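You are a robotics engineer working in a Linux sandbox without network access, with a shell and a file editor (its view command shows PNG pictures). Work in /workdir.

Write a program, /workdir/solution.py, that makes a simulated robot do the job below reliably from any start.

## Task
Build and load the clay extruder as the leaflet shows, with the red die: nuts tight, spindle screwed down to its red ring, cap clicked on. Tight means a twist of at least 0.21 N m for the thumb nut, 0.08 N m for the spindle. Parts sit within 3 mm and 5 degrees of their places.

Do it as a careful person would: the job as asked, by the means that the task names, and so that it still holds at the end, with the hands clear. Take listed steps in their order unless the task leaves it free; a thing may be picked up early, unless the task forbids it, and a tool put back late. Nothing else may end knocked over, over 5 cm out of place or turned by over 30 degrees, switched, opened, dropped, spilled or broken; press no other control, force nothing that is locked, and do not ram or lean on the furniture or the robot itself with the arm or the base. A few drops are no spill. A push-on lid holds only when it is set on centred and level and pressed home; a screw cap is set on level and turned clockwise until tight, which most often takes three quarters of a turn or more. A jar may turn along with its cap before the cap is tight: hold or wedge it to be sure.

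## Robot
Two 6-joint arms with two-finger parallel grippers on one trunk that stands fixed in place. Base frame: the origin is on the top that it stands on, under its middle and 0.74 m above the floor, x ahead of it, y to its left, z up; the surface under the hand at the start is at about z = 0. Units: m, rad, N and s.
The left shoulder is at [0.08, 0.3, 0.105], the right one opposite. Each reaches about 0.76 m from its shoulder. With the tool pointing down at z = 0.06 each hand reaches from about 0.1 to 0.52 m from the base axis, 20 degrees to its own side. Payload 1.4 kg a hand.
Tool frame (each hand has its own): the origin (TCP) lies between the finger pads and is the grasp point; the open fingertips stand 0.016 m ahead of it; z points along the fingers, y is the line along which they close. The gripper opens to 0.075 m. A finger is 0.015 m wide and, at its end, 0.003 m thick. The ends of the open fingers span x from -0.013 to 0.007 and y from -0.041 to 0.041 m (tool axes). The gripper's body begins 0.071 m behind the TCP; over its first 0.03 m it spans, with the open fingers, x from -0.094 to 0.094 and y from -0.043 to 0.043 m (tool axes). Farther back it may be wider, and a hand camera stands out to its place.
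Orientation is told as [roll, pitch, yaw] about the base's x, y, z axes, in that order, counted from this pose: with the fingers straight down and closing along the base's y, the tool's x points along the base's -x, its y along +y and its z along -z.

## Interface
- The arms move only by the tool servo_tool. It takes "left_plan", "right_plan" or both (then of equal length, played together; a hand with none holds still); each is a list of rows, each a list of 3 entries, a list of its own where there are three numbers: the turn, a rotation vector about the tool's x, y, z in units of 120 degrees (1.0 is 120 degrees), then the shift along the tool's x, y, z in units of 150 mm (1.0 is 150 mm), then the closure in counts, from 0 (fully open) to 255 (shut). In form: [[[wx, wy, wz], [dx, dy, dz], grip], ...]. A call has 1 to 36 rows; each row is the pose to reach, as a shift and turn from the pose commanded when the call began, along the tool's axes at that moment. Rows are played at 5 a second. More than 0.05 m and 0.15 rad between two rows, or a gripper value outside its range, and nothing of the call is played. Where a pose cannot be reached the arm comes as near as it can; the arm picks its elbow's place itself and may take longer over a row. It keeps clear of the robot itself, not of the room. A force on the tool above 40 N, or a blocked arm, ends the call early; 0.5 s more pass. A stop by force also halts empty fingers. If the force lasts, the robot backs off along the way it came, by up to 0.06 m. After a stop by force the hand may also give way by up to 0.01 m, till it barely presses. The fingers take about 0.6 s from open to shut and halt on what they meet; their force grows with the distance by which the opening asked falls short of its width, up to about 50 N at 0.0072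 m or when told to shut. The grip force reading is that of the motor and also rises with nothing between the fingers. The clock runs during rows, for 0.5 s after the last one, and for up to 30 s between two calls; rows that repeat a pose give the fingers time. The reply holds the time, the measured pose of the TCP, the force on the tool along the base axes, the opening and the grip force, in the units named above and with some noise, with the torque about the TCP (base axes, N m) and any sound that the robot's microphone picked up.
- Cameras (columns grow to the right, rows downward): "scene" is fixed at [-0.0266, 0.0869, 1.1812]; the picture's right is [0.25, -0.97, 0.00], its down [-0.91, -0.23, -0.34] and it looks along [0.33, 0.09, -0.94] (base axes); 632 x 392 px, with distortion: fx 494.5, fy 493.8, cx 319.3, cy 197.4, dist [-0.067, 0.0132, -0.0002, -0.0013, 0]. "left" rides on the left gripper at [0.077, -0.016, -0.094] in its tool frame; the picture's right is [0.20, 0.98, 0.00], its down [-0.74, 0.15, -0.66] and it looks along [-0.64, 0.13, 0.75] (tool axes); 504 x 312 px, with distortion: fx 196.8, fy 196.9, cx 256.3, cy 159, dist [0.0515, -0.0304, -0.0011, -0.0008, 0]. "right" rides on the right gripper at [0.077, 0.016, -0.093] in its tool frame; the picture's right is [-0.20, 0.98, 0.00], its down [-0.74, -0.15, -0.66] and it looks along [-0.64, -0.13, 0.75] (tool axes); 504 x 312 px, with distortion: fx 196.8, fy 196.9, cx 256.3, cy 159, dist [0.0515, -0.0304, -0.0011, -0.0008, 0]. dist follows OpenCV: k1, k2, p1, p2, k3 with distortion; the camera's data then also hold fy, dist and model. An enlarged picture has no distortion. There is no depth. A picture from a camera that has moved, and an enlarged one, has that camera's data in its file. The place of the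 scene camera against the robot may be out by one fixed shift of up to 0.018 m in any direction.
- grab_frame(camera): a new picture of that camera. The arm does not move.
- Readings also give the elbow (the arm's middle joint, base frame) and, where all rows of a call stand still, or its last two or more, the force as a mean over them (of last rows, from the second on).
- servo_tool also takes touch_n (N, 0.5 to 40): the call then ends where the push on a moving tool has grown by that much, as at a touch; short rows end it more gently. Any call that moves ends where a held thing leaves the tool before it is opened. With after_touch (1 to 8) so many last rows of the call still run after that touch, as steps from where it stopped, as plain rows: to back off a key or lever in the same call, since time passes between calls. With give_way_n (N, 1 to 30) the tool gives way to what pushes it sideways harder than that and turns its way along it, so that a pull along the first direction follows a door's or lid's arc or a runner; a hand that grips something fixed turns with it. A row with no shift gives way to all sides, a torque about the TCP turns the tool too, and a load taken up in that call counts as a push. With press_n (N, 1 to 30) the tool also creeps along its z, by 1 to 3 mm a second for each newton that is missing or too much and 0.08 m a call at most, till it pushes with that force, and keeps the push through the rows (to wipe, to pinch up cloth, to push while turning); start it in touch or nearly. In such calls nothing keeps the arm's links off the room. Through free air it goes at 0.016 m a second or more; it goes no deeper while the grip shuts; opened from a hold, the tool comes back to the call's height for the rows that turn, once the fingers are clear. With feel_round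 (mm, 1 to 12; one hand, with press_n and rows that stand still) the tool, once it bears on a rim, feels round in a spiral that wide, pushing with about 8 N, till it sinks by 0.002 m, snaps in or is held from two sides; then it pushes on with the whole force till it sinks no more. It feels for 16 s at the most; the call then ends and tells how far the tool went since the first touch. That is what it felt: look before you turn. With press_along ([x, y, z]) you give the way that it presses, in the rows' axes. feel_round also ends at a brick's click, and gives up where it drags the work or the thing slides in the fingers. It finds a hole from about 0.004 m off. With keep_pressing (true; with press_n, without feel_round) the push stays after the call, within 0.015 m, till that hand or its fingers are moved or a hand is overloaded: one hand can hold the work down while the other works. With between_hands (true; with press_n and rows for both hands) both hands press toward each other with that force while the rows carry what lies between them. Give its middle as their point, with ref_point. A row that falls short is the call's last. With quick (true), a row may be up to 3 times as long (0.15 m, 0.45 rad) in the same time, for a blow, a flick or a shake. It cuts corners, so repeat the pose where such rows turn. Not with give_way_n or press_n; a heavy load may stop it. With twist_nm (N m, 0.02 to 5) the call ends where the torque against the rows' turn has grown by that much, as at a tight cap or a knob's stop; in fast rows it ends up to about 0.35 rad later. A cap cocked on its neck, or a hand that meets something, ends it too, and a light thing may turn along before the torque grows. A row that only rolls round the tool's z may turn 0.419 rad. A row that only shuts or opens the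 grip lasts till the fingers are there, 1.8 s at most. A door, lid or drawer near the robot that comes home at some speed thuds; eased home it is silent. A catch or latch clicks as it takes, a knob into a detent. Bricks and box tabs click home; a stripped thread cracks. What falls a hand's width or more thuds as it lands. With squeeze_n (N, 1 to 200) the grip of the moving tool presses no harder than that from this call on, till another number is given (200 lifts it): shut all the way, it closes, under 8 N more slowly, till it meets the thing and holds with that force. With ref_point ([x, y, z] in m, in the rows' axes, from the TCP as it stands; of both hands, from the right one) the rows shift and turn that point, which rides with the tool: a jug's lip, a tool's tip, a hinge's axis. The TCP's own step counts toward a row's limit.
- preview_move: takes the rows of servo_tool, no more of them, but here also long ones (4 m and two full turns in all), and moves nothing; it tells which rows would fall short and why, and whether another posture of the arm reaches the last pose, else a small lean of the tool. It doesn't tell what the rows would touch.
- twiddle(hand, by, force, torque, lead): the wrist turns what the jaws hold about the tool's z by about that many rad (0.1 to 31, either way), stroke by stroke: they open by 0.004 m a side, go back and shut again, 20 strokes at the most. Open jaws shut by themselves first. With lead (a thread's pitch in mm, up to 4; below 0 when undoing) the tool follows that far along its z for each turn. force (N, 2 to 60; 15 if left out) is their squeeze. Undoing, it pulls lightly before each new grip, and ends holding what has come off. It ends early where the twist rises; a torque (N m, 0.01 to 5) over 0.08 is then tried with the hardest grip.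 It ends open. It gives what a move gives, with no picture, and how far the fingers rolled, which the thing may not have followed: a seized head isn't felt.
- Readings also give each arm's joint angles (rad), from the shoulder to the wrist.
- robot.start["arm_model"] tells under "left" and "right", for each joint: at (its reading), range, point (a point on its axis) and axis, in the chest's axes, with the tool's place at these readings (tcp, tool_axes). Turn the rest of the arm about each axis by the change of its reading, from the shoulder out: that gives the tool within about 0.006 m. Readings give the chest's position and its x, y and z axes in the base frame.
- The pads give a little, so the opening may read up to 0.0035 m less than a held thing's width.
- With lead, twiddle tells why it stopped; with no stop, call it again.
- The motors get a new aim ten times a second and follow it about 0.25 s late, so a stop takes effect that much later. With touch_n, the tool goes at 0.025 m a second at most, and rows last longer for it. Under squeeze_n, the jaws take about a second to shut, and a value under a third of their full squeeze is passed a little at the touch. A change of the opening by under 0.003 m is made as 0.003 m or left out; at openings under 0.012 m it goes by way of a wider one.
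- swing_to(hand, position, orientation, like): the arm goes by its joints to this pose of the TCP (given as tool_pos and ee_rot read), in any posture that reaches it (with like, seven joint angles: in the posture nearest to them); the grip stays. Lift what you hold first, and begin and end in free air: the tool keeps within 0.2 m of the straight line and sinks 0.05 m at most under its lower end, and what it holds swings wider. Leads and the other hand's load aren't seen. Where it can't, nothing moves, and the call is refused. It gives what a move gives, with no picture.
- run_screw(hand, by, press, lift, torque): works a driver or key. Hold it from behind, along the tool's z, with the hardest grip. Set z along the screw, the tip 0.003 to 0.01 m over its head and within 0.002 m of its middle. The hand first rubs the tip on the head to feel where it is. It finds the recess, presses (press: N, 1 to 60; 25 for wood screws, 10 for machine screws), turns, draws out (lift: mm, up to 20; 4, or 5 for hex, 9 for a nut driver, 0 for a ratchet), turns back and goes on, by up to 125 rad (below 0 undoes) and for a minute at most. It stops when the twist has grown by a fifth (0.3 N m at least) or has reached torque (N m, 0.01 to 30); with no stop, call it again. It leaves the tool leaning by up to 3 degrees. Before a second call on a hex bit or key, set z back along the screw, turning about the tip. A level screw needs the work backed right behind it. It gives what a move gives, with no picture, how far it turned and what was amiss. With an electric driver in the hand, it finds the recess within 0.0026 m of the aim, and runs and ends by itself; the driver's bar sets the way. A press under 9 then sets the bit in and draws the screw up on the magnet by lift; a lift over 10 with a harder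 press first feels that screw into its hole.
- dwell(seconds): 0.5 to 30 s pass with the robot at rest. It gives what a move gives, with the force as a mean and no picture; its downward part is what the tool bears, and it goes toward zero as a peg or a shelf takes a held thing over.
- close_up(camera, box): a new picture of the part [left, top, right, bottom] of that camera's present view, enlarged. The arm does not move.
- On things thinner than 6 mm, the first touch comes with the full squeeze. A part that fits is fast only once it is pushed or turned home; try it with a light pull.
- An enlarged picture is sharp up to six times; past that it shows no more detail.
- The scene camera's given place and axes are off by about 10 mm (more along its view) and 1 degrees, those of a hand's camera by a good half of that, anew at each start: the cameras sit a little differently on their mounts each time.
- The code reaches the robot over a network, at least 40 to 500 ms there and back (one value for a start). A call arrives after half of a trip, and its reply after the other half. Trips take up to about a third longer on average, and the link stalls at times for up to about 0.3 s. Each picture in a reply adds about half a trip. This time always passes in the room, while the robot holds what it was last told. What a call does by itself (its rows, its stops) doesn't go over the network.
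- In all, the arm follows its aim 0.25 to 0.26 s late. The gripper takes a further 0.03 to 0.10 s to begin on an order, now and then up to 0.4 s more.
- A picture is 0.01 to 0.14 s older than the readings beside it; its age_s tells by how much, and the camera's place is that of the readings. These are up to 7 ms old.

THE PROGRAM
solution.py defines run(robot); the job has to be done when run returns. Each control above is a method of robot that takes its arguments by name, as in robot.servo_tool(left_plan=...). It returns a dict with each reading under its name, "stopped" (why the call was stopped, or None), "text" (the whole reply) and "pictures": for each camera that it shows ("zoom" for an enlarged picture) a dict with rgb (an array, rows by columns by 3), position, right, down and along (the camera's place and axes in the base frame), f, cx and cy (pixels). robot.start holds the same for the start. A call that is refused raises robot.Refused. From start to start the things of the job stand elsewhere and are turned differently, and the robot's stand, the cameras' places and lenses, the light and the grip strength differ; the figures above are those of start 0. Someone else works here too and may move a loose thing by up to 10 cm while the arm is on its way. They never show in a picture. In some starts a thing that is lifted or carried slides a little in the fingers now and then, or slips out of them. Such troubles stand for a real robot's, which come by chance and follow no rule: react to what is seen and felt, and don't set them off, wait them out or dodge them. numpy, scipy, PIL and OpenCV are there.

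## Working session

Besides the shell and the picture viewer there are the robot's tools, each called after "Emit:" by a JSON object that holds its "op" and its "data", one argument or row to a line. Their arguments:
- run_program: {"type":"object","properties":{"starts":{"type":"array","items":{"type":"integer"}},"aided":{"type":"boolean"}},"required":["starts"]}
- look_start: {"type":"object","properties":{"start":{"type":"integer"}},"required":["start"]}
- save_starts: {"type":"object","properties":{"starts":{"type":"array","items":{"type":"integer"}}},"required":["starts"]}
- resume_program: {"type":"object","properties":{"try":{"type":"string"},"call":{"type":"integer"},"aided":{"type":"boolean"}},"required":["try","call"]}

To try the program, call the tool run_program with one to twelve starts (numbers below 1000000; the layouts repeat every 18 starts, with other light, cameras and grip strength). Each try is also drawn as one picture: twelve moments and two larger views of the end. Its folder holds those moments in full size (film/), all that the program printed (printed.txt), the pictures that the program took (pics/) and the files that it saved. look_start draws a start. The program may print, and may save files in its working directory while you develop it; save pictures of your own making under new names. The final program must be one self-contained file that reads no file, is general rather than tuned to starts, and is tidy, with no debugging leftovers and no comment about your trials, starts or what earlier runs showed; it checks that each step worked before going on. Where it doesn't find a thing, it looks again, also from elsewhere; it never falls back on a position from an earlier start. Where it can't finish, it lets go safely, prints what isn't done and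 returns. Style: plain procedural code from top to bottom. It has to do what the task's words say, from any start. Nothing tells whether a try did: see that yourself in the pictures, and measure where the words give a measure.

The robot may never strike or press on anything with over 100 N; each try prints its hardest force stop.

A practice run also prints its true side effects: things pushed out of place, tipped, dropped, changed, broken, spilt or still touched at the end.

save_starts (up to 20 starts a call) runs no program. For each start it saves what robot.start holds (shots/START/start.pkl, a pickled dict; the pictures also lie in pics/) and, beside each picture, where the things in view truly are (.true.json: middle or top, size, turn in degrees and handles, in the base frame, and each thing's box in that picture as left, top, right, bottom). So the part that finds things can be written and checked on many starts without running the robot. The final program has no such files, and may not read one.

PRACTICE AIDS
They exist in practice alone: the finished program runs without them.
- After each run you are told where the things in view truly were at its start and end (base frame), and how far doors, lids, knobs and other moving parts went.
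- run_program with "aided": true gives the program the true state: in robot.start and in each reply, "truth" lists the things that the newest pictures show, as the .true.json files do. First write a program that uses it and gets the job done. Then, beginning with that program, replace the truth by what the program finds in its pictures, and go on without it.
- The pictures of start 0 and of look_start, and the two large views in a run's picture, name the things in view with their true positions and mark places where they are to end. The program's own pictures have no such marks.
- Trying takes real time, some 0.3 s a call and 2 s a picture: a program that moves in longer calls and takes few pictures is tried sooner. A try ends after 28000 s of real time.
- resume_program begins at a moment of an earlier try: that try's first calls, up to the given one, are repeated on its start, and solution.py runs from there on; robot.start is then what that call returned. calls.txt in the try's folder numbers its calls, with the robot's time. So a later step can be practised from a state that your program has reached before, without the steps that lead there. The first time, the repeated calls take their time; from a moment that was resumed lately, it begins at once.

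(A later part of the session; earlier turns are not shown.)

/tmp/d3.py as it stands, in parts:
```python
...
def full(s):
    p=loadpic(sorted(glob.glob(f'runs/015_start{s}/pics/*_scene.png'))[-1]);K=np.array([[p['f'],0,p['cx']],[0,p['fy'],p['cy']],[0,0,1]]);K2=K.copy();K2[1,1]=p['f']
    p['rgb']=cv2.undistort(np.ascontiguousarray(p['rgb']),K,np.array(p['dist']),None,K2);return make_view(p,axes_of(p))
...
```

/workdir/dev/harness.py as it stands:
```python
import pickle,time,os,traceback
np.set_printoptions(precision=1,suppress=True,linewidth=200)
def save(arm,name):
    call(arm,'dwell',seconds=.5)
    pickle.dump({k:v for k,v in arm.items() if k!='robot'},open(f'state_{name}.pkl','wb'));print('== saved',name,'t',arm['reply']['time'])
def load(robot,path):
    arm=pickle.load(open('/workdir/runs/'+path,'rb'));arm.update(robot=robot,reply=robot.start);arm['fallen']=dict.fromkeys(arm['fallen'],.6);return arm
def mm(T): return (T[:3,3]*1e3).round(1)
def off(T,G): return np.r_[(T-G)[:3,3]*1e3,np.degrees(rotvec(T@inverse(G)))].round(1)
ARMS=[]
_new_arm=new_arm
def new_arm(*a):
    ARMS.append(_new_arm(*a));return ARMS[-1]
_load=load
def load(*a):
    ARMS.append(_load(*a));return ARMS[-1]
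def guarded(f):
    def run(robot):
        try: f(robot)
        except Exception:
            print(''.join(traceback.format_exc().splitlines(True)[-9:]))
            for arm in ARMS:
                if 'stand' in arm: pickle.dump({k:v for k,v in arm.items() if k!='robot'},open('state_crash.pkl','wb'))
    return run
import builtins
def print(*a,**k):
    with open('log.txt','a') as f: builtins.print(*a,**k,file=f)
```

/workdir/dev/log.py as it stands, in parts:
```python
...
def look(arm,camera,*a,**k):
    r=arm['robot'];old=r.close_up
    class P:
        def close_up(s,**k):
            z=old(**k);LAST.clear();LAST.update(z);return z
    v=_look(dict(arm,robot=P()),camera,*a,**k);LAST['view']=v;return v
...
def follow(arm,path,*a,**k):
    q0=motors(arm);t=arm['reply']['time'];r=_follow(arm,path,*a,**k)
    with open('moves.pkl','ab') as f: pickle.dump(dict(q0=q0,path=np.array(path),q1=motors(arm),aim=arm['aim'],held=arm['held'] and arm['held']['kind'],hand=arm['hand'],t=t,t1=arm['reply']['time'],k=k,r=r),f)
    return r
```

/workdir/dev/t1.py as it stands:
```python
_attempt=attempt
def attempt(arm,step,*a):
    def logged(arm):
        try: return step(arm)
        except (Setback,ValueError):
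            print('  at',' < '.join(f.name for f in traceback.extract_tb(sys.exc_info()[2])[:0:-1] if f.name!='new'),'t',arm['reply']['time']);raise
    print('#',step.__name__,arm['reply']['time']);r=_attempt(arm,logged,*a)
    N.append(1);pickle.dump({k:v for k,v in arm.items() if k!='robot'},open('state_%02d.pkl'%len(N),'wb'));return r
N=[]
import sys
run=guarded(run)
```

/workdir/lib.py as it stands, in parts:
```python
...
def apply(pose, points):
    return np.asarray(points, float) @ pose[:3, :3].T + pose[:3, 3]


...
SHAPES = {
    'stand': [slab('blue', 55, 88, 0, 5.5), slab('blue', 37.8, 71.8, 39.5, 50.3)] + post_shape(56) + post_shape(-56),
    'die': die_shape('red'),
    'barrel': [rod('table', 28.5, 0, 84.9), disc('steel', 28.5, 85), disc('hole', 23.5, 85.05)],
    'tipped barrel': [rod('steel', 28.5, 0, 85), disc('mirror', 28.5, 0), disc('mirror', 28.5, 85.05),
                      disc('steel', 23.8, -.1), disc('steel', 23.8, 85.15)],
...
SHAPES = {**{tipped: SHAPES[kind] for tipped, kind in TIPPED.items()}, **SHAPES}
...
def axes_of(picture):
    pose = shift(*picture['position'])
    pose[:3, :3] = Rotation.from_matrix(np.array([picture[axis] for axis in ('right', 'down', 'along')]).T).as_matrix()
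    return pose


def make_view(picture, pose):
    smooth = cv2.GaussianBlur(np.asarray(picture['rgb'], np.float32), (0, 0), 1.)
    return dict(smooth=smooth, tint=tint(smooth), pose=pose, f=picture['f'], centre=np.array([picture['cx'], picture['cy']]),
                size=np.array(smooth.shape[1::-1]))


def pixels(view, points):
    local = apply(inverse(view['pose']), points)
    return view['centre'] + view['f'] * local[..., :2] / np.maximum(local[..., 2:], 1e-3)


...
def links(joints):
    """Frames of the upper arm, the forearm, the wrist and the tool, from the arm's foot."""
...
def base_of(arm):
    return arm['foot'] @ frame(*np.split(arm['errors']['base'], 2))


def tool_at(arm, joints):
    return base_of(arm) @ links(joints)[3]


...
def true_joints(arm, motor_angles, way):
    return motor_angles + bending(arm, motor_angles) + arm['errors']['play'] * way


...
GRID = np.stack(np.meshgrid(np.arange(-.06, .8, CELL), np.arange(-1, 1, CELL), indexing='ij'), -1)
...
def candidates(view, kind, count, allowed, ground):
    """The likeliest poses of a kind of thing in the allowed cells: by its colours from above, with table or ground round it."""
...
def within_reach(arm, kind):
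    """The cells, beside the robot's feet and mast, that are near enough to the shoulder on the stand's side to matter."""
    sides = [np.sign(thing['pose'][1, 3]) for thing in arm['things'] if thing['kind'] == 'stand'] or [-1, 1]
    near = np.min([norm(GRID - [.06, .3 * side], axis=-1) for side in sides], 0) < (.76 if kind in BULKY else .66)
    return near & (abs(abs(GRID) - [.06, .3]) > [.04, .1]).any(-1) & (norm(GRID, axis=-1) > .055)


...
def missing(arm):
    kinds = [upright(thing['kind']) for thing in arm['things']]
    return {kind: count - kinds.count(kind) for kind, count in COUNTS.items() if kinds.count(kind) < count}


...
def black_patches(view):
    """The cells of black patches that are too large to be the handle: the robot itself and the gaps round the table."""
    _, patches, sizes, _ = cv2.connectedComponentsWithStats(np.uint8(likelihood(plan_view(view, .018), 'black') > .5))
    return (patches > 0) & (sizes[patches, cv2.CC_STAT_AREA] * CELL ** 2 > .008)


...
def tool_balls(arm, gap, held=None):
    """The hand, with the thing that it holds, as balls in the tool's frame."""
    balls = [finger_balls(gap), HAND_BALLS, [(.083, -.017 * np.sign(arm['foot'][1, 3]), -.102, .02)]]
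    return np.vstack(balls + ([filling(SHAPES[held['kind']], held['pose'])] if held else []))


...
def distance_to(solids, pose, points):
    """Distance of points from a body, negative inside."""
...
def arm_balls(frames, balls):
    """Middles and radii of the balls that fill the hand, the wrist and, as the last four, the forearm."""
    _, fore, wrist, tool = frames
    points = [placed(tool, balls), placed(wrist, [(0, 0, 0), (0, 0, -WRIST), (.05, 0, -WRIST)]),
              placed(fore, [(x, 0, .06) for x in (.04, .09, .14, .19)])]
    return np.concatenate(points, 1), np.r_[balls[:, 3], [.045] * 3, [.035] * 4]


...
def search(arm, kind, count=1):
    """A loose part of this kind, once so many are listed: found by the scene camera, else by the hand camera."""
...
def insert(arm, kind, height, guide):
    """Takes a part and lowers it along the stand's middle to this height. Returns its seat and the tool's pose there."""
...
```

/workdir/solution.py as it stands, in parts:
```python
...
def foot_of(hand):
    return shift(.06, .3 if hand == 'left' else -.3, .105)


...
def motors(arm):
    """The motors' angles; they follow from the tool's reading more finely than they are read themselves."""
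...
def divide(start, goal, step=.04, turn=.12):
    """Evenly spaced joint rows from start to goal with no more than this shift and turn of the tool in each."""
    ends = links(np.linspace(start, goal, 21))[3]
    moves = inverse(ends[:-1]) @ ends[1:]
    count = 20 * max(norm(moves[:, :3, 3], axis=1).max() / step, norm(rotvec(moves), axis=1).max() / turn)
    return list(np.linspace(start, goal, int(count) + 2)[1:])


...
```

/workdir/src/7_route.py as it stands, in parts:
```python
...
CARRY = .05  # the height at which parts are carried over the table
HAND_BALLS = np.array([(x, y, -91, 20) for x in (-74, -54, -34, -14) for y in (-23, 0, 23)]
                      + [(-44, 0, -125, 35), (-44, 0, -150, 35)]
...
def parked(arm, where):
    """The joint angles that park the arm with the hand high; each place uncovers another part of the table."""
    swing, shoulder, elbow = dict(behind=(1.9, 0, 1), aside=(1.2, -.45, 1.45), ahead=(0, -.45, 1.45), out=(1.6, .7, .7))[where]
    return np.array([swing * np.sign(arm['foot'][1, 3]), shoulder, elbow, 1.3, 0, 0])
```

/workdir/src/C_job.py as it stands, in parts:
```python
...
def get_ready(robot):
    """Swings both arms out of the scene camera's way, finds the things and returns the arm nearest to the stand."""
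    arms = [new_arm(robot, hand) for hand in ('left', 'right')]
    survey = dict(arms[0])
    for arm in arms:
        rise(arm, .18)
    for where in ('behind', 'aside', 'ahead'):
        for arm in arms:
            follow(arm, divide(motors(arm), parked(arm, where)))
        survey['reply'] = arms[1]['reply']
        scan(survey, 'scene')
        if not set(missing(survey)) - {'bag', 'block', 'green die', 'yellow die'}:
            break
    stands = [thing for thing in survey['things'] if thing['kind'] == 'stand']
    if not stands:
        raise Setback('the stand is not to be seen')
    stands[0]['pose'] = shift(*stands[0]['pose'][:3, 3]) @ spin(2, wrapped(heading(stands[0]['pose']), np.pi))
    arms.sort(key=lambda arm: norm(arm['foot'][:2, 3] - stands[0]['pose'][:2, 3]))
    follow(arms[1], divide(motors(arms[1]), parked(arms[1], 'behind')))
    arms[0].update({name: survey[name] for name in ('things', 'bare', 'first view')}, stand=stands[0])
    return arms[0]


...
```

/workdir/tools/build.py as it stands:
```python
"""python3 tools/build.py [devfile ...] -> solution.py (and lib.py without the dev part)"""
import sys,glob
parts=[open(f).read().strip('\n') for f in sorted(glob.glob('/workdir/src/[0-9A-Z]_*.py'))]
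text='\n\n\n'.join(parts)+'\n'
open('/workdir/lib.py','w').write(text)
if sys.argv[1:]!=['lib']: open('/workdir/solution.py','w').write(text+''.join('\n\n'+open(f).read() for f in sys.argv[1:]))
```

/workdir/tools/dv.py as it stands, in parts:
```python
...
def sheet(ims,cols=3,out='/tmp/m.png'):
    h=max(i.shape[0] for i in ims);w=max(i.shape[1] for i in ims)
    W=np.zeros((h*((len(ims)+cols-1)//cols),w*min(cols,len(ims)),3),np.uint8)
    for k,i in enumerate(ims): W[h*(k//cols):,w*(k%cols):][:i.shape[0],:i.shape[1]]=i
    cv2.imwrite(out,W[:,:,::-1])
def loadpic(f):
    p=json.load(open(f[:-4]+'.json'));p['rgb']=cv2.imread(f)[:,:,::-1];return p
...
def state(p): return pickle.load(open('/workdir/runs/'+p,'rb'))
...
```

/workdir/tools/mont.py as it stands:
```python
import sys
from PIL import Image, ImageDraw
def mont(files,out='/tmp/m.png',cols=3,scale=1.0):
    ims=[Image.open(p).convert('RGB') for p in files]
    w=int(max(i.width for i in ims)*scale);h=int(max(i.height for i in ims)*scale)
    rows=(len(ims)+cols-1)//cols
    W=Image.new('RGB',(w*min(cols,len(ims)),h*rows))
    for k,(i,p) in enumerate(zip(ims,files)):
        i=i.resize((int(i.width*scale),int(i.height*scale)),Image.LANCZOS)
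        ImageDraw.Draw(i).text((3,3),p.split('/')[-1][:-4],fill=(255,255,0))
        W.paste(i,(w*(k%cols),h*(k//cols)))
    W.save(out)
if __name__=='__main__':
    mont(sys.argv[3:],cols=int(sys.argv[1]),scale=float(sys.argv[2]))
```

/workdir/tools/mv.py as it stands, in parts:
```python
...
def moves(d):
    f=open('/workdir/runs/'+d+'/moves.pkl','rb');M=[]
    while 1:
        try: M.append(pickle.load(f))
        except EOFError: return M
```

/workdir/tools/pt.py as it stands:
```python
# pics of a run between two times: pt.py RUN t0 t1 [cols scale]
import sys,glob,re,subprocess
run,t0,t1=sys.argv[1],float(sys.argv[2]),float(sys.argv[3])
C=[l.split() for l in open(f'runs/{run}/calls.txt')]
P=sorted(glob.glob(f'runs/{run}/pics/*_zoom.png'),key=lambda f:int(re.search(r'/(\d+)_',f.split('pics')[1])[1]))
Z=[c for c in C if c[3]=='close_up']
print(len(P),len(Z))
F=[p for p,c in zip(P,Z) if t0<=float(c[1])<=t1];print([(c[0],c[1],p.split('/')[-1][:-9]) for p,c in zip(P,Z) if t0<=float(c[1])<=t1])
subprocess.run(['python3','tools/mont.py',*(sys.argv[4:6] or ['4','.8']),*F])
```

```bash
cd /workdir && cat > /tmp/fs.py <<'E'
import sys;sys.path.insert(0,'/workdir/tools')
from dv import *
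run='083_start114'
arm=state(run+'/state_11.pkl')
M=[]
with open(f'runs/{run}/moves.pkl','rb') as f:
    while 1:
        try: M.append(pickle.load(f))
        except EOFError: break
print([(t['kind'],(t['pose'][:3,3]*1e3).round().tolist()) for t in arm['things'] if not t.get('seated')])
for m in M:
    if 1660<m['t']<1712:
        q=true_joints(arm,m['q1'],0);T=tool_at(arm,q);G=tool_at(arm,true_joints(arm,m['path'][-1],0))
        B=tool_balls(arm,.044);P,R=arm_balls(base_of(arm)@np.array(links(q[None])),B)
        d=[(round(1e3*(distance_to(SHAPES[t['kind']],t['pose'],P[0])-R).min()),t['kind']) for t in arm['things'] if t['kind']!='spindle']
        print('%.1f'%m['t'],len(m['path']),(T[:3,3]*1e3).round(),(G[:3,3]*1e3).round(),T[:3,2],q,sorted(d)[:2],'floor %.0f'%(1e3*(P[0,:,2]-R).min()),m['r'] and m['r'][:20])
E
python3 /tmp/fs.py; python3 tools/pt.py 083_start114 1660 1710 4 .6
```

```text
[('stand', [372.0, 309.0, 0.0]), ('leaflet', [572.0, 510.0, 0.0]), ('green die', [269.0, 620.0, 0.0]), ('yellow die', [263.0, 438.0, 0.0]), ('cap', [187.0, 223.0, 0.0]), ('handle', [242.0, 312.0, 0.0]), ('block', [438.0, 111.0, 0.0]), ('bag', [456.0, 867.0, 0.0]), ('spindle', [529.0, 26.0, 5.0])]
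1660.1 1 [256.  88.  20.] [257.  87.  21.] [ 0.4  -0.12 -0.91] [-0.84 -0.06  2.34  0.5   0.22  0.84] [(96, 'cap'), (110, 'stand')] floor 1 None
1663.6 6 [235.  94.  68.] [235.  94.  67.] [ 0.41 -0.11 -0.91] [-0.89 -0.2   2.26  0.73  0.23  0.9 ] [(111, 'cap'), (113, 'crosshead')] floor 49 None
1666.3 9 [242. 105. 143.] [242. 105. 143.] [ 0.23 -0.18 -0.96] [-0.84 -0.11  1.86  1.11  0.05  0.02] [(130, 'crosshead'), (138, 'nut')] floor 126 None
1677.5 28 [219.  83.  59.] [219.  83.  60.] [ 0.61  0.02 -0.79] [-1.46 -0.06  2.42  0.73  0.64 -1.67] [(102, 'cap'), (148, 'stand')] floor 42 None
1684.8 3 [233.  83.  38.] [234.  81.  40.] [ 0.61  0.02 -0.79] [-1.41 -0.01  2.48  0.57  0.64 -1.75] [(91, 'cap'), (136, 'stand')] floor 21 None
1688.1 1 [234.  81.  39.] [234.  81.  40.] [ 0.61  0.02 -0.79] [-1.4  -0.    2.47  0.58  0.64 -1.74] [(93, 'cap'), (137, 'stand')] floor 23 None
1689.9 4 [251.  86.  17.] [254.  81.  15.] [ 0.61  0.03 -0.79] [-1.33  0.06  2.52  0.43  0.63 -1.83] [(83, 'cap'), (123, 'stand')] floor 0 stopped in row 6 (le
1693.1 1 [251.  85.  16.] [254.  81.  15.] [ 0.61  0.03 -0.79] [-1.33  0.07  2.52  0.42  0.63 -1.85] [(83, 'cap'), (123, 'stand')] floor -1 None
1694.9 1 [252.  84.  17.] [254.  81.  15.] [ 0.61  0.03 -0.79] [-1.33  0.06  2.52  0.41  0.63 -1.85] [(83, 'cap'), (123, 'stand')] floor -0 None
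1696.7 1 [252.  83.  17.] [254.  81.  15.] [ 0.61  0.02 -0.79] [-1.32  0.06  2.52  0.4   0.63 -1.85] [(84, 'cap'), (124, 'stand')] floor -0 None
1698.4 1 [252.  83.  17.] [254.  81.  15.] [ 0.62  0.02 -0.79] [-1.33  0.06  2.52  0.4   0.63 -1.85] [(84, 'cap'), (124, 'stand')] floor -0 None
1700.1 1 [252.  83.  16.] [254.  81.  15.] [ 0.62  0.02 -0.79] [-1.33  0.07  2.52  0.4   0.63 -1.85] [(84, 'cap'), (124, 'stand')] floor -0 None
1703.9 3 [253.  82.  41.] [253.  82.  42.] [ 0.62  0.02 -0.79] [-1.32 -0.01  2.48  0.52  0.63 -1.86] [(90, 'cap'), (128, 'stand')] floor 24 None
1706.0 112 [367. 302. 262.] [368. 303. 266.] [ 0.41  0.61 -0.68] [-0.28  0.    1.39  1.45  0.77  1.11] [(59, 'nut'), (60, 'nut')] floor 247 None
190 190
[('654', '1666.8', '718'), ('657', '1673.4', '721'), ('658', '1674.9', '722'), ('661', '1685.3', '725'), ('673', '1706.5', '737')]
```

View /tmp/m.png

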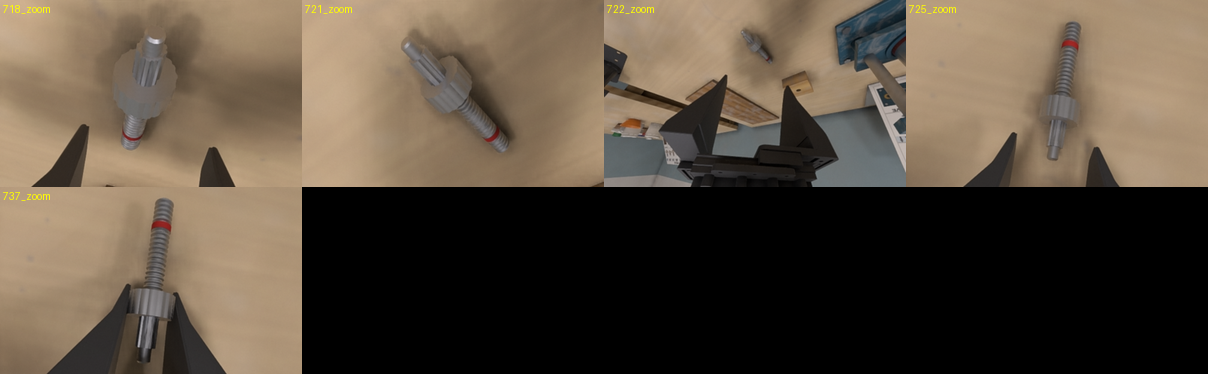

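```bash
cd /workdir && python3 - <<'E'
import sys;sys.path.insert(0,'tools');from sub import sub
sub('src/C_job.py','''    stands = [thing for thing in survey['things'] if thing['kind'] == 'stand']
''','''    for arm in arms:
        if 'stand' in missing(survey):
            pick_out(dict(arm, things=survey['things']), arm['hand'], look(arm, arm['hand']), 'stand', 1)
    stands = [thing for thing in survey['things'] if thing['kind'] == 'stand']
''')
E
cat > dev/t6.py <<'E'
_po=pick_out
def pick_out(arm,camera,view,kind,count):
    if camera=='scene' and kind=='stand': return
    _po(arm,camera,view,kind,count)
    if kind=='stand': print('stand by hand',camera,[(t['kind'],mm(t['pose']).round().tolist()) for t in arm['things']])
STEPS=STEPS[:2]
E
python3 tools/build.py dev/harness.py dev/log.py dev/t1.py dev/t6.py && python3 -c "import solution"
```

```text
(no output)
```

Emit:
{"op": "run_program", "data": {
  "starts": [2,5],
  "aided": true
}}

```text
start 2: the program ran to its end; ended at 63 s after 49 calls; force stops 0; side effects: none; picture: runs/084_start2/film.png
truly, at the start (base frame, m): strap die middle [0.124, 0.472, 0.008], turned 78.0 degrees; extruder barrel middle [0.462, 0.355, 0.043], turned -130.0 degrees; clay slug middle [0.481, 0.197, 0.015], turned 161.0 degrees; clay slug middle [0.421, 0.54, 0.015], turned 60.0 degrees; piston middle [0.39, 0.443, 0.018], turned 134.0 degrees; crosshead middle [0.2, 0.082, 0.007], turned -30.0 degrees; wing handle middle [0.195, 0.252, 0.009], turned 11.0 degrees; thumb nut middle [0.401, -0.053, 0.008], turned -60.0 degrees; thumb nut middle [0.498, 0.135, 0.008], turned 173.0 degrees; spindle middle [0.47, 0.032, 0.013], turned 49.0 degrees; lock cap middle [0.349, -0.047, 0.009],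 turned 28.0 degrees; coil die middle [0.265, 0.61, 0.008], turned -70.0 degrees; long ware board middle [0.48, -0.2, 0.006], turned -88.0 degrees; star die middle [0.255, 0.43, 0.008], turned -70.0 degrees; bagged clay middle [0.45, 0.85, 0.043], turned -94.0 degrees; spindle block middle [0.425, 0.1, 0.017], turned -90.0 degrees
truly, at the end (base frame, m): strap die middle [0.124, 0.472, 0.008], turned 78.0 degrees; extruder barrel middle [0.462, 0.355, 0.043], turned -130.0 degrees; clay slug middle [0.481, 0.197, 0.015], turned 161.0 degrees; clay slug middle [0.421, 0.54, 0.015], turned 60.0 degrees; piston middle [0.39, 0.443, 0.018], turned 134.0 degrees; crosshead middle [0.2, 0.082, 0.007], turned -30.0 degrees; thumb nut middle [0.401, -0.053, 0.008], turned -60.0 degrees; thumb nut middle [0.498, 0.135, 0.008], turned 173.0 degrees; spindle middle [0.47, 0.032, 0.013], turned 49.0 degrees; lock cap middle [0.349, -0.047, 0.009], turned 28.0 degrees; star die middle [0.255, 0.43, 0.008], turned -70.0 degrees; spindle block middle [0.425, 0.1, 0.017], turned -90.0 degrees; long ware board middle [0.48, -0.2, 0.006], turned -88.0 degrees

start 5: the program ran to its end; ended at 48 s after 30 calls; force stops 0; side effects: none; picture: runs/084_start5/film.png
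truly, at the start (base frame, m): strap die middle [0.084, -0.083, 0.008], turned 104.0 degrees; extruder barrel middle [0.38, 0.045, 0.043], turned -58.0 degrees; clay slug middle [0.216, -0.383, 0.015], turned 149.0 degrees; clay slug middle [0.449, -0.07, 0.015], turned 12.0 degrees; piston middle [0.382, 0.135, 0.018], turned 58.0 degrees; crosshead middle [0.502, -0.189, 0.007], turned -87.0 degrees; wing handle middle [0.302, -0.311, 0.009], turned 111.0 degrees; thumb nut middle [0.141, -0.152, 0.008], turned 94.0 degrees; thumb nut middle [0.229, -0.234, 0.008], turned -102.0 degrees; spindle middle [0.181, -0.491, 0.012], turned 157.0 degrees; lock cap middle [0.495, -0.407, 0.009], turned 143.0 degrees; bagged clay middle [0.45, 0.35, 0.043], turned -94.0 degrees; spindle block middle [0.425, -0.4, 0.017], turned -90.0 degrees; coil die middle [0.265, 0.11, 0.008], turned -70.0 degrees; star die middle [0.255, -0.07, 0.008], turned -70.0 degrees; leaflet middle [0.661, 0.037, 0.133], turned -88.0 degrees
truly, at the end (base frame, m): strap die middle [0.084, -0.083, 0.008], turned 104.0 degrees; extruder barrel middle [0.38, 0.045, 0.043], turned -58.0 degrees; clay slug middle [0.449, -0.07, 0.015], turned 12.0 degrees; piston middle [0.382, 0.135, 0.018], turned 58.0 degrees; crosshead middle [0.502, -0.189, 0.007], turned -87.0 degrees; wing handle middle [0.302, -0.311, 0.009], turned 111.0 degrees; thumb nut middle [0.141, -0.152, 0.008], turned 94.0 degrees; thumb nut middle [0.229, -0.234, 0.008], turned -102.0 degrees; spindle middle [0.181, -0.491, 0.012], turned 157.0 degrees; lock cap middle [0.495, -0.407, 0.009], turned 143.0 degrees; bagged clay middle [0.45, 0.35, 0.043], turned -94.0 degrees; coil die middle [0.265, 0.11, 0.008], turned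 -70.0 degrees; star die middle [0.255, -0.07, 0.008], turned -70.0 degrees
```

```bash
cd /workdir && for d in runs/084_*; do echo == $d; cut -c1-700 $d/log.txt | grep -v "held\|guide" | head -24; done
```

```text
== runs/084_start2
stand by hand left [('leaflet', [558.0, 488.0, 0.0]), ('green die', [262.0, 596.0, -0.0]), ('yellow die', [247.0, 416.0, 0.0]), ('cap', [326.0, -65.0, 0.0]), ('nut', [378.0, -72.0, 0.0]), ('nut', [481.0, 113.0, 0.0]), ('crosshead', [181.0, 68.0, 0.0]), ('block', [407.0, 81.0, 0.0]), ('bag', [459.0, 835.0, 0.0]), ('barrel', [452.0, 334.0, 0.0]), ('piston', [383.0, 425.0, 0.0]), ('slug', [417.0, 522.0, 0.0]), ('slug', [466.0, 176.0, 0.0]), ('spindle', [482.0, 47.0, 6.0]), ('die', [116.0, 462.0, 0.0])]
stand by hand right [('leaflet', [558.0, 488.0, 0.0]), ('green die', [262.0, 596.0, -0.0]), ('yellow die', [247.0, 416.0, 0.0]), ('cap', [326.0, -65.0, 0.0]), ('nut', [378.0, -72.0, 0.0]), ('nut', [481.0, 113.0, 0.0]), ('crosshead', [181.0, 68.0, 0.0]), ('block', [407.0, 81.0, 0.0]), ('bag', [459.0, 835.0, 0.0]), ('barrel', [452.0, 334.0, 0.0]), ('piston', [383.0, 425.0, 0.0]), ('slug', [417.0, 522.0, 0.0]), ('slug', [466.0, 176.0, 0.0]), ('spindle', [482.0, 47.0, 6.0]), ('die', [116.0, 462.0, 0.0])]
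Nothing is done: the stand is not to be seen.
== runs/084_start5
stand by hand left [('leaflet', [552.0, 48.0, 0.0]), ('die', [64.0, -71.0, 0.0]), ('green die', [249.0, 124.0, 0.0]), ('yellow die', [238.0, -58.0, 0.0]), ('cap', [479.0, -400.0, 0.0]), ('nut', [123.0, -142.0, 0.0]), ('nut', [212.0, -225.0, 0.0]), ('crosshead', [486.0, -180.0, 0.0]), ('handle', [285.0, -303.0, 0.0]), ('block', [409.0, -393.0, 0.0]), ('bag', [439.0, 368.0, 0.0]), ('barrel', [365.0, 57.0, 0.0]), ('piston', [367.0, 149.0, 0.0]), ('slug', [199.0, -377.0, 0.0]), ('slug', [434.0, -59.0, 0.0]), ('spindle', [147.0, -441.0, 6.0])]
stand by hand right [('leaflet', [552.0, 48.0, 0.0]), ('die', [64.0, -71.0, 0.0]), ('green die', [249.0, 124.0, 0.0]), ('yellow die', [238.0, -58.0, 0.0]), ('cap', [479.0, -400.0, 0.0]), ('nut', [123.0, -142.0, 0.0]), ('nut', [212.0, -225.0, 0.0]), ('crosshead', [486.0, -180.0, 0.0]), ('handle', [285.0, -303.0, 0.0]), ('block', [409.0, -393.0, 0.0]), ('bag', [439.0, 368.0, 0.0]), ('barrel', [365.0, 57.0, 0.0]), ('piston', [367.0, 149.0, 0.0]), ('slug', [199.0, -377.0, 0.0]), ('slug', [434.0, -59.0, 0.0]), ('spindle', [147.0, -441.0, 6.0])]
Nothing is done: the stand is not to be seen.
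```

```bash
cd /workdir && python3 tools/mont.py 4 .6 $(ls runs/084_start2/pics/*_zoom.png | tail -6) $(ls runs/084_start5/pics/*_zoom.png | tail -6)
```

```text
(no output)
```

View /tmp/m.png

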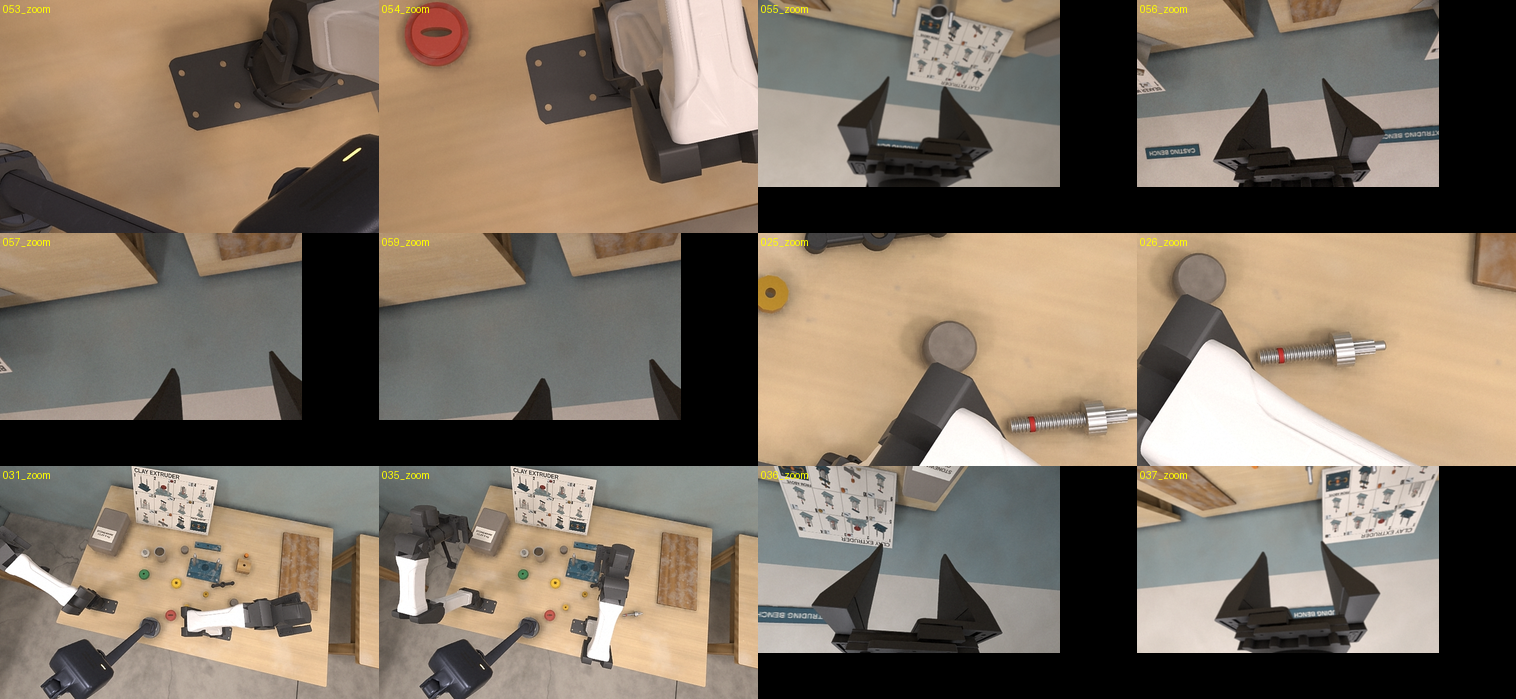

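```bash
cd /workdir && python3 - <<'E'
import sys;sys.path.insert(0,'tools');from sub import sub
sub('src/C_job.py','''        if 'stand' in missing(survey):
''','''        if 'stand' in missing(survey):
            follow(arm, divide(motors(arm), parked(arm, 'stooped')))
''')
sub('src/7_route.py','''    swing, shoulder, elbow = dict(behind=(1.9, 0, 1), aside=(1.2, -.45, 1.45), ahead=(0, -.45, 1.45), out=(1.6, .7, .7))[where]
''','''    swing, shoulder, elbow = PARKS[where]
''')
sub('src/7_route.py','''HAND_BALLS = ''','''PARKS = dict(behind=(1.9, 0, 1), aside=(1.2, -.45, 1.45), ahead=(0, -.45, 1.45), stooped=(0, -.55, 1.95), out=(1.6, .7, .7))
HAND_BALLS = ''')
E
python3 tools/build.py dev/harness.py dev/log.py dev/t1.py dev/t6.py && python3 -c "
import solution as s
a=dict(foot=s.foot_of('left'));print((a['foot']@s.links(s.parked(a,'stooped'))[3])[:3].round(3))"
```

```text
[[-0.9  0.   0.4  0.2]
 [ 0.   1.   0.   0.3]
 [-0.4  0.  -0.9  0.2]]
```

Emit:
{"op": "run_program", "data": {
  "starts": [2,5],
  "aided": true
}}

```text
start 2: the program ran to its end; ended at 303 s after 189 calls; force stops 0; side effects: none; picture: runs/085_start2/film.png
truly, at the start (base frame, m): strap die middle [0.124, 0.472, 0.008], turned 78.0 degrees; extruder barrel middle [0.462, 0.355, 0.043], turned -130.0 degrees; clay slug middle [0.481, 0.197, 0.015], turned 161.0 degrees; clay slug middle [0.421, 0.54, 0.015], turned 60.0 degrees; piston middle [0.39, 0.443, 0.018], turned 134.0 degrees; crosshead middle [0.2, 0.082, 0.007], turned -30.0 degrees; wing handle middle [0.195, 0.252, 0.009], turned 11.0 degrees; thumb nut middle [0.401, -0.053, 0.008], turned -60.0 degrees; thumb nut middle [0.498, 0.135, 0.008], turned 173.0 degrees; spindle middle [0.47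, 0.032, 0.013], turned 49.0 degrees; lock cap middle [0.349, -0.047, 0.009], turned 28.0 degrees; coil die middle [0.265, 0.61, 0.008], turned -70.0 degrees; long ware board middle [0.48, -0.2, 0.006], turned -88.0 degrees; star die middle [0.255, 0.43, 0.008], turned -70.0 degrees; bagged clay middle [0.45, 0.85, 0.043], turned -94.0 degrees; spindle block middle [0.425, 0.1, 0.017], turned -90.0 degrees
truly, at the end (base frame, m): strap die middle [0.36, 0.3, 0.06], turned 90.0 degrees; extruder barrel middle [0.36, 0.3, 0.105], turned -100.0 degrees; clay slug middle [0.481, 0.197, 0.015], turned 161.0 degrees; clay slug middle [0.421, 0.54, 0.015], turned 60.0 degrees; piston middle [0.39, 0.443, 0.018], turned 134.0 degrees; crosshead middle [0.2, 0.082, 0.007], turned -30.0 degrees; wing handle middle [0.195, 0.252, 0.009], turned 11.0 degrees; thumb nut middle [0.401, -0.053, 0.008], turned -60.0 degrees; thumb nut middle [0.498, 0.135, 0.008], turned 173.0 degrees; spindle middle [0.47, 0.032, 0.013], turned 49.0 degrees; lock cap middle [0.349, -0.047, 0.009], turned 28.0 degrees; star die middle [0.255, 0.43, 0.008], turned -70.0 degrees; coil die middle [0.265, 0.61, 0.008], turned -70.0 degrees

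start 5: the program ran to its end; ended at 305 s after 178 calls; force stops 0; side effects: none; picture: runs/085_start5/film.png
truly, at the start (base frame, m): strap die middle [0.084, -0.083, 0.008], turned 104.0 degrees; extruder barrel middle [0.38, 0.045, 0.043], turned -58.0 degrees; clay slug middle [0.216, -0.383, 0.015], turned 149.0 degrees; clay slug middle [0.449, -0.07, 0.015], turned 12.0 degrees; piston middle [0.382, 0.135, 0.018], turned 58.0 degrees; crosshead middle [0.502, -0.189, 0.007], turned -87.0 degrees; wing handle middle [0.302, -0.311, 0.009], turned 111.0 degrees; thumb nut middle [0.141, -0.152, 0.008], turned 94.0 degrees; thumb nut middle [0.229, -0.234, 0.008], turned -102.0 degrees; spindle middle [0.181, -0.491, 0.012], turned 157.0 degrees; lock cap middle [0.495, -0.407, 0.009], turned 143.0 degrees; bagged clay middle [0.45, 0.35, 0.043], turned -94.0 degrees; spindle block middle [0.425, -0.4, 0.017], turned -90.0 degrees; coil die middle [0.265, 0.11, 0.008], turned -70.0 degrees; star die middle [0.255, -0.07, 0.008], turned -70.0 degrees; leaflet middle [0.661, 0.037, 0.133], turned -88.0 degrees
truly, at the end (base frame, m): strap die middle [0.36, -0.2, 0.06], turned 90.0 degrees; extruder barrel middle [0.36, -0.201, 0.105], turned -102.0 degrees; clay slug middle [0.216, -0.383, 0.015], turned 149.0 degrees; clay slug middle [0.449, -0.07, 0.015], turned 12.0 degrees; piston middle [0.382, 0.135, 0.018], turned 58.0 degrees; crosshead middle [0.502, -0.189, 0.007], turned -87.0 degrees; wing handle middle [0.302, -0.311, 0.009], turned 111.0 degrees; thumb nut middle [0.141, -0.152, 0.008], turned 94.0 degrees; thumb nut middle [0.229, -0.234, 0.008], turned -102.0 degrees; lock cap middle [0.495, -0.407,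 0.009], turned 143.0 degrees; spindle block middle [0.425, -0.4, 0.017], turned -90.0 degrees
```

```bash
cd /workdir && for d in runs/085_*; do echo == $d; grep -v "held\|guide" $d/log.txt | sed 's/^\(stand by hand [a-z]*\).*\(.\{60\}\)$/\1 \2/' | cut -c1-200 | head -24; done
```

```text
== runs/085_start2
stand by hand left 'die', [116.0, 462.0, 0.0]), ('stand', [346.0, 301.0, 0.0])]
# calibrate 62.5
# take_stock 166.6
# seat_die 166.6
  grasp 179 die True lean 10 [129.8 474.    1.4] at 0 yaw -0  gap 44.3
  lower die n=1 sight [-0.4  0.   0.7] [ 0.  -0.3  5.3] >-2 [-0.4 -0.1  0.7  0.1  0.2 -0.1] [3.6 0.  1.7]
  inspect die [-0.8  1.1  1.6  0.8  0.1 -0. ] 0.99/142 [([0.36, 0.3, 0.06], 90.0, 0)]
# seat_barrel 240.3
  not seen barrel FORGOTTEN
  not seen slug FORGOTTEN
  grasp 255 barrel True lean 28 [467.4 357.2   0. ] at -1 yaw -30  gap 55.4
  lower barrel n=1 sight [ 0.3 -0.4 -0.3] [ 0.4 -0.1  9.7] >4 [-0.4 -0.6  4.4] >-2 [ 0.4 -0.3 -0.3  0.   0.2 -0.2] [ 1.1 -0.3 -0.5]
  inspect barrel [-0.1  0.2 -0.7  0.3  0.3  0. ] 0.83/167 [([0.36, 0.3, 0.105], -100.0, 0)]
# stand_back 296.9
The extruder is built and loaded.
== runs/085_start5
stand by hand left g', [434.0, -59.0, 0.0]), ('spindle', [147.0, -441.0, 6.0])]
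stand by hand right le', [147.0, -441.0, 6.0]), ('stand', [347.0, -210.0, 0.0])]
# calibrate 52.6
# take_stock 162.9
# seat_die 162.9
  grasp 171 die True lean 10 [ 88.3 -83.3   0.9] at 0 yaw -0  gap 44.2
  lower die n=1 sight [-0.  -0.3  0.2] [-0.4 -0.5  7.1] >-2 [-0.1 -0.3  0.2  0.  -0.  -0.1] [0.7 0.6 2. ]
  inspect die [ 0.7  0.1  1.5 -0.3  1.  -0. ] 0.98/139 [([0.36, -0.2, 0.06], 90.0, 0)]
# seat_barrel 221.7
  not seen green die FORGOTTEN
  not seen barrel FORGOTTEN
  not seen piston FORGOTTEN
  not seen slug FORGOTTEN
  grasp 240 barrel True lean 28 [383.4  45.5   0. ] at -1 yaw 45  gap 55.8
  lower barrel n=1 sight [-0.1  0.2 -1.8] [0.1 0.4 7.8] >4 [-0.1  0.2 -0.2] >-2 [-0.1  0.2 -1.8 -0.1  0.3  0.1] [1.9 0.3 0.9]
  inspect barrel [-0.7  0.2 -1.   0.   0.5  0. ] 0.86/163 [([0.36, -0.201, 0.105], -102.0, 0)]
# stand_back 298.4
The extruder is built and loaded.
```

```bash
cd /workdir && grep "stand by" runs/085_start2/log.txt | cut -c1-900; python3 - <<'E'
import sys,re;sys.path.insert(0,'/workdir/tools')
from dv import *
P=sorted(glob.glob('runs/085_start2/pics/*_zoom.png'),key=lambda f:int(re.search(r'/(\d+)_',f.split('pics')[1])[1]))[:70]
ims=[]
for f in P:
    j=json.load(open(f[:-4]+'.json'))
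    if j['position'][2]>.9 and j['f']<700:
        p=loadpic(f);v=make_view(p,axes_of(p));bp=black_patches(v)
        C=candidates(v,'handle',4,within_reach(dict(things=[]),'handle')*~bp*1.,False)
        im=np.ascontiguousarray(p['rgb'])
        for c in C:
            a,b=pixels(v,apply(c,[(-.06,0,.018),(.06,0,.018)])).astype(int);cv2.line(im,tuple(map(int,a)),tuple(map(int,b)),(0,255,0))
        for q in pixels(v,np.c_[GRID[bp],np.full(bp.sum(),.018)])[::7].astype(int): cv2.circle(im,tuple(map(int,q)),0,(255,0,0))
        ims.append(im)
sheet(ims,3)
E
```

```text
stand by hand left [('leaflet', [558.0, 488.0, 0.0]), ('green die', [262.0, 596.0, 0.0]), ('yellow die', [247.0, 416.0, 0.0]), ('cap', [326.0, -65.0, 0.0]), ('nut', [378.0, -72.0, 0.0]), ('nut', [481.0, 113.0, 0.0]), ('crosshead', [181.0, 68.0, 0.0]), ('block', [407.0, 81.0, 0.0]), ('bag', [459.0, 835.0, 0.0]), ('barrel', [452.0, 334.0, 0.0]), ('piston', [383.0, 425.0, 0.0]), ('slug', [417.0, 522.0, 0.0]), ('slug', [466.0, 176.0, 0.0]), ('spindle', [482.0, 47.0, 6.0]), ('die', [116.0, 462.0, 0.0]), ('stand', [346.0, 301.0, 0.0])]
```

View /tmp/m.png

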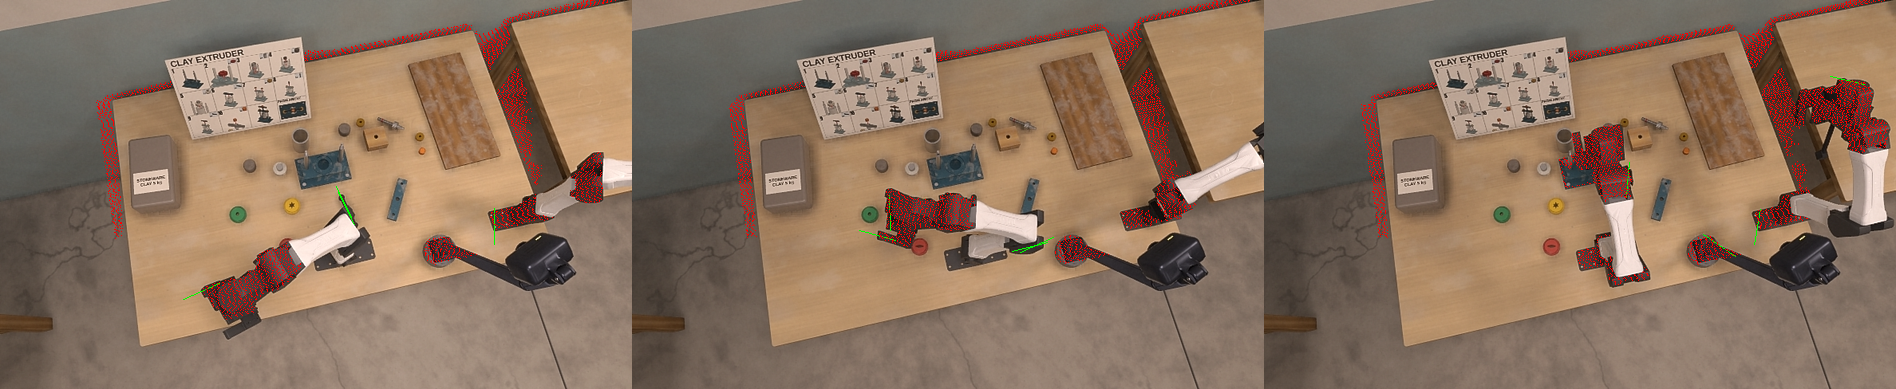

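```bash
cd /workdir; ls; awk 'length>130' src/*.py | head; grep -n "black_patches" -r src | head; wc -l src/*.py; ls runs 2>/dev/null | tail -5
```

```text
__pycache__
dbg.py
dev
geo.py
lib.py
mot.py
old
parts.py
pics
runs
shots
solution.py
src
start0
tools
vis.py
src/6_find.py:257:def black_patches(view):
src/6_find.py:277:        likely[black_patches(view)] *= .5 * (kind in arm['fallen'])
    63 src/1_geometry.py
   102 src/2_shapes.py
   154 src/3_fit.py
   128 src/4_arm.py
   130 src/5_motion.py
   303 src/6_find.py
   207 src/7_route.py
   115 src/8_calibrate.py
   181 src/9_grasp.py
   286 src/A_handle.py
    97 src/B_screw.py
   278 src/C_job.py
  2044 total
083_start131
084_start2
084_start5
085_start2
085_start5
```

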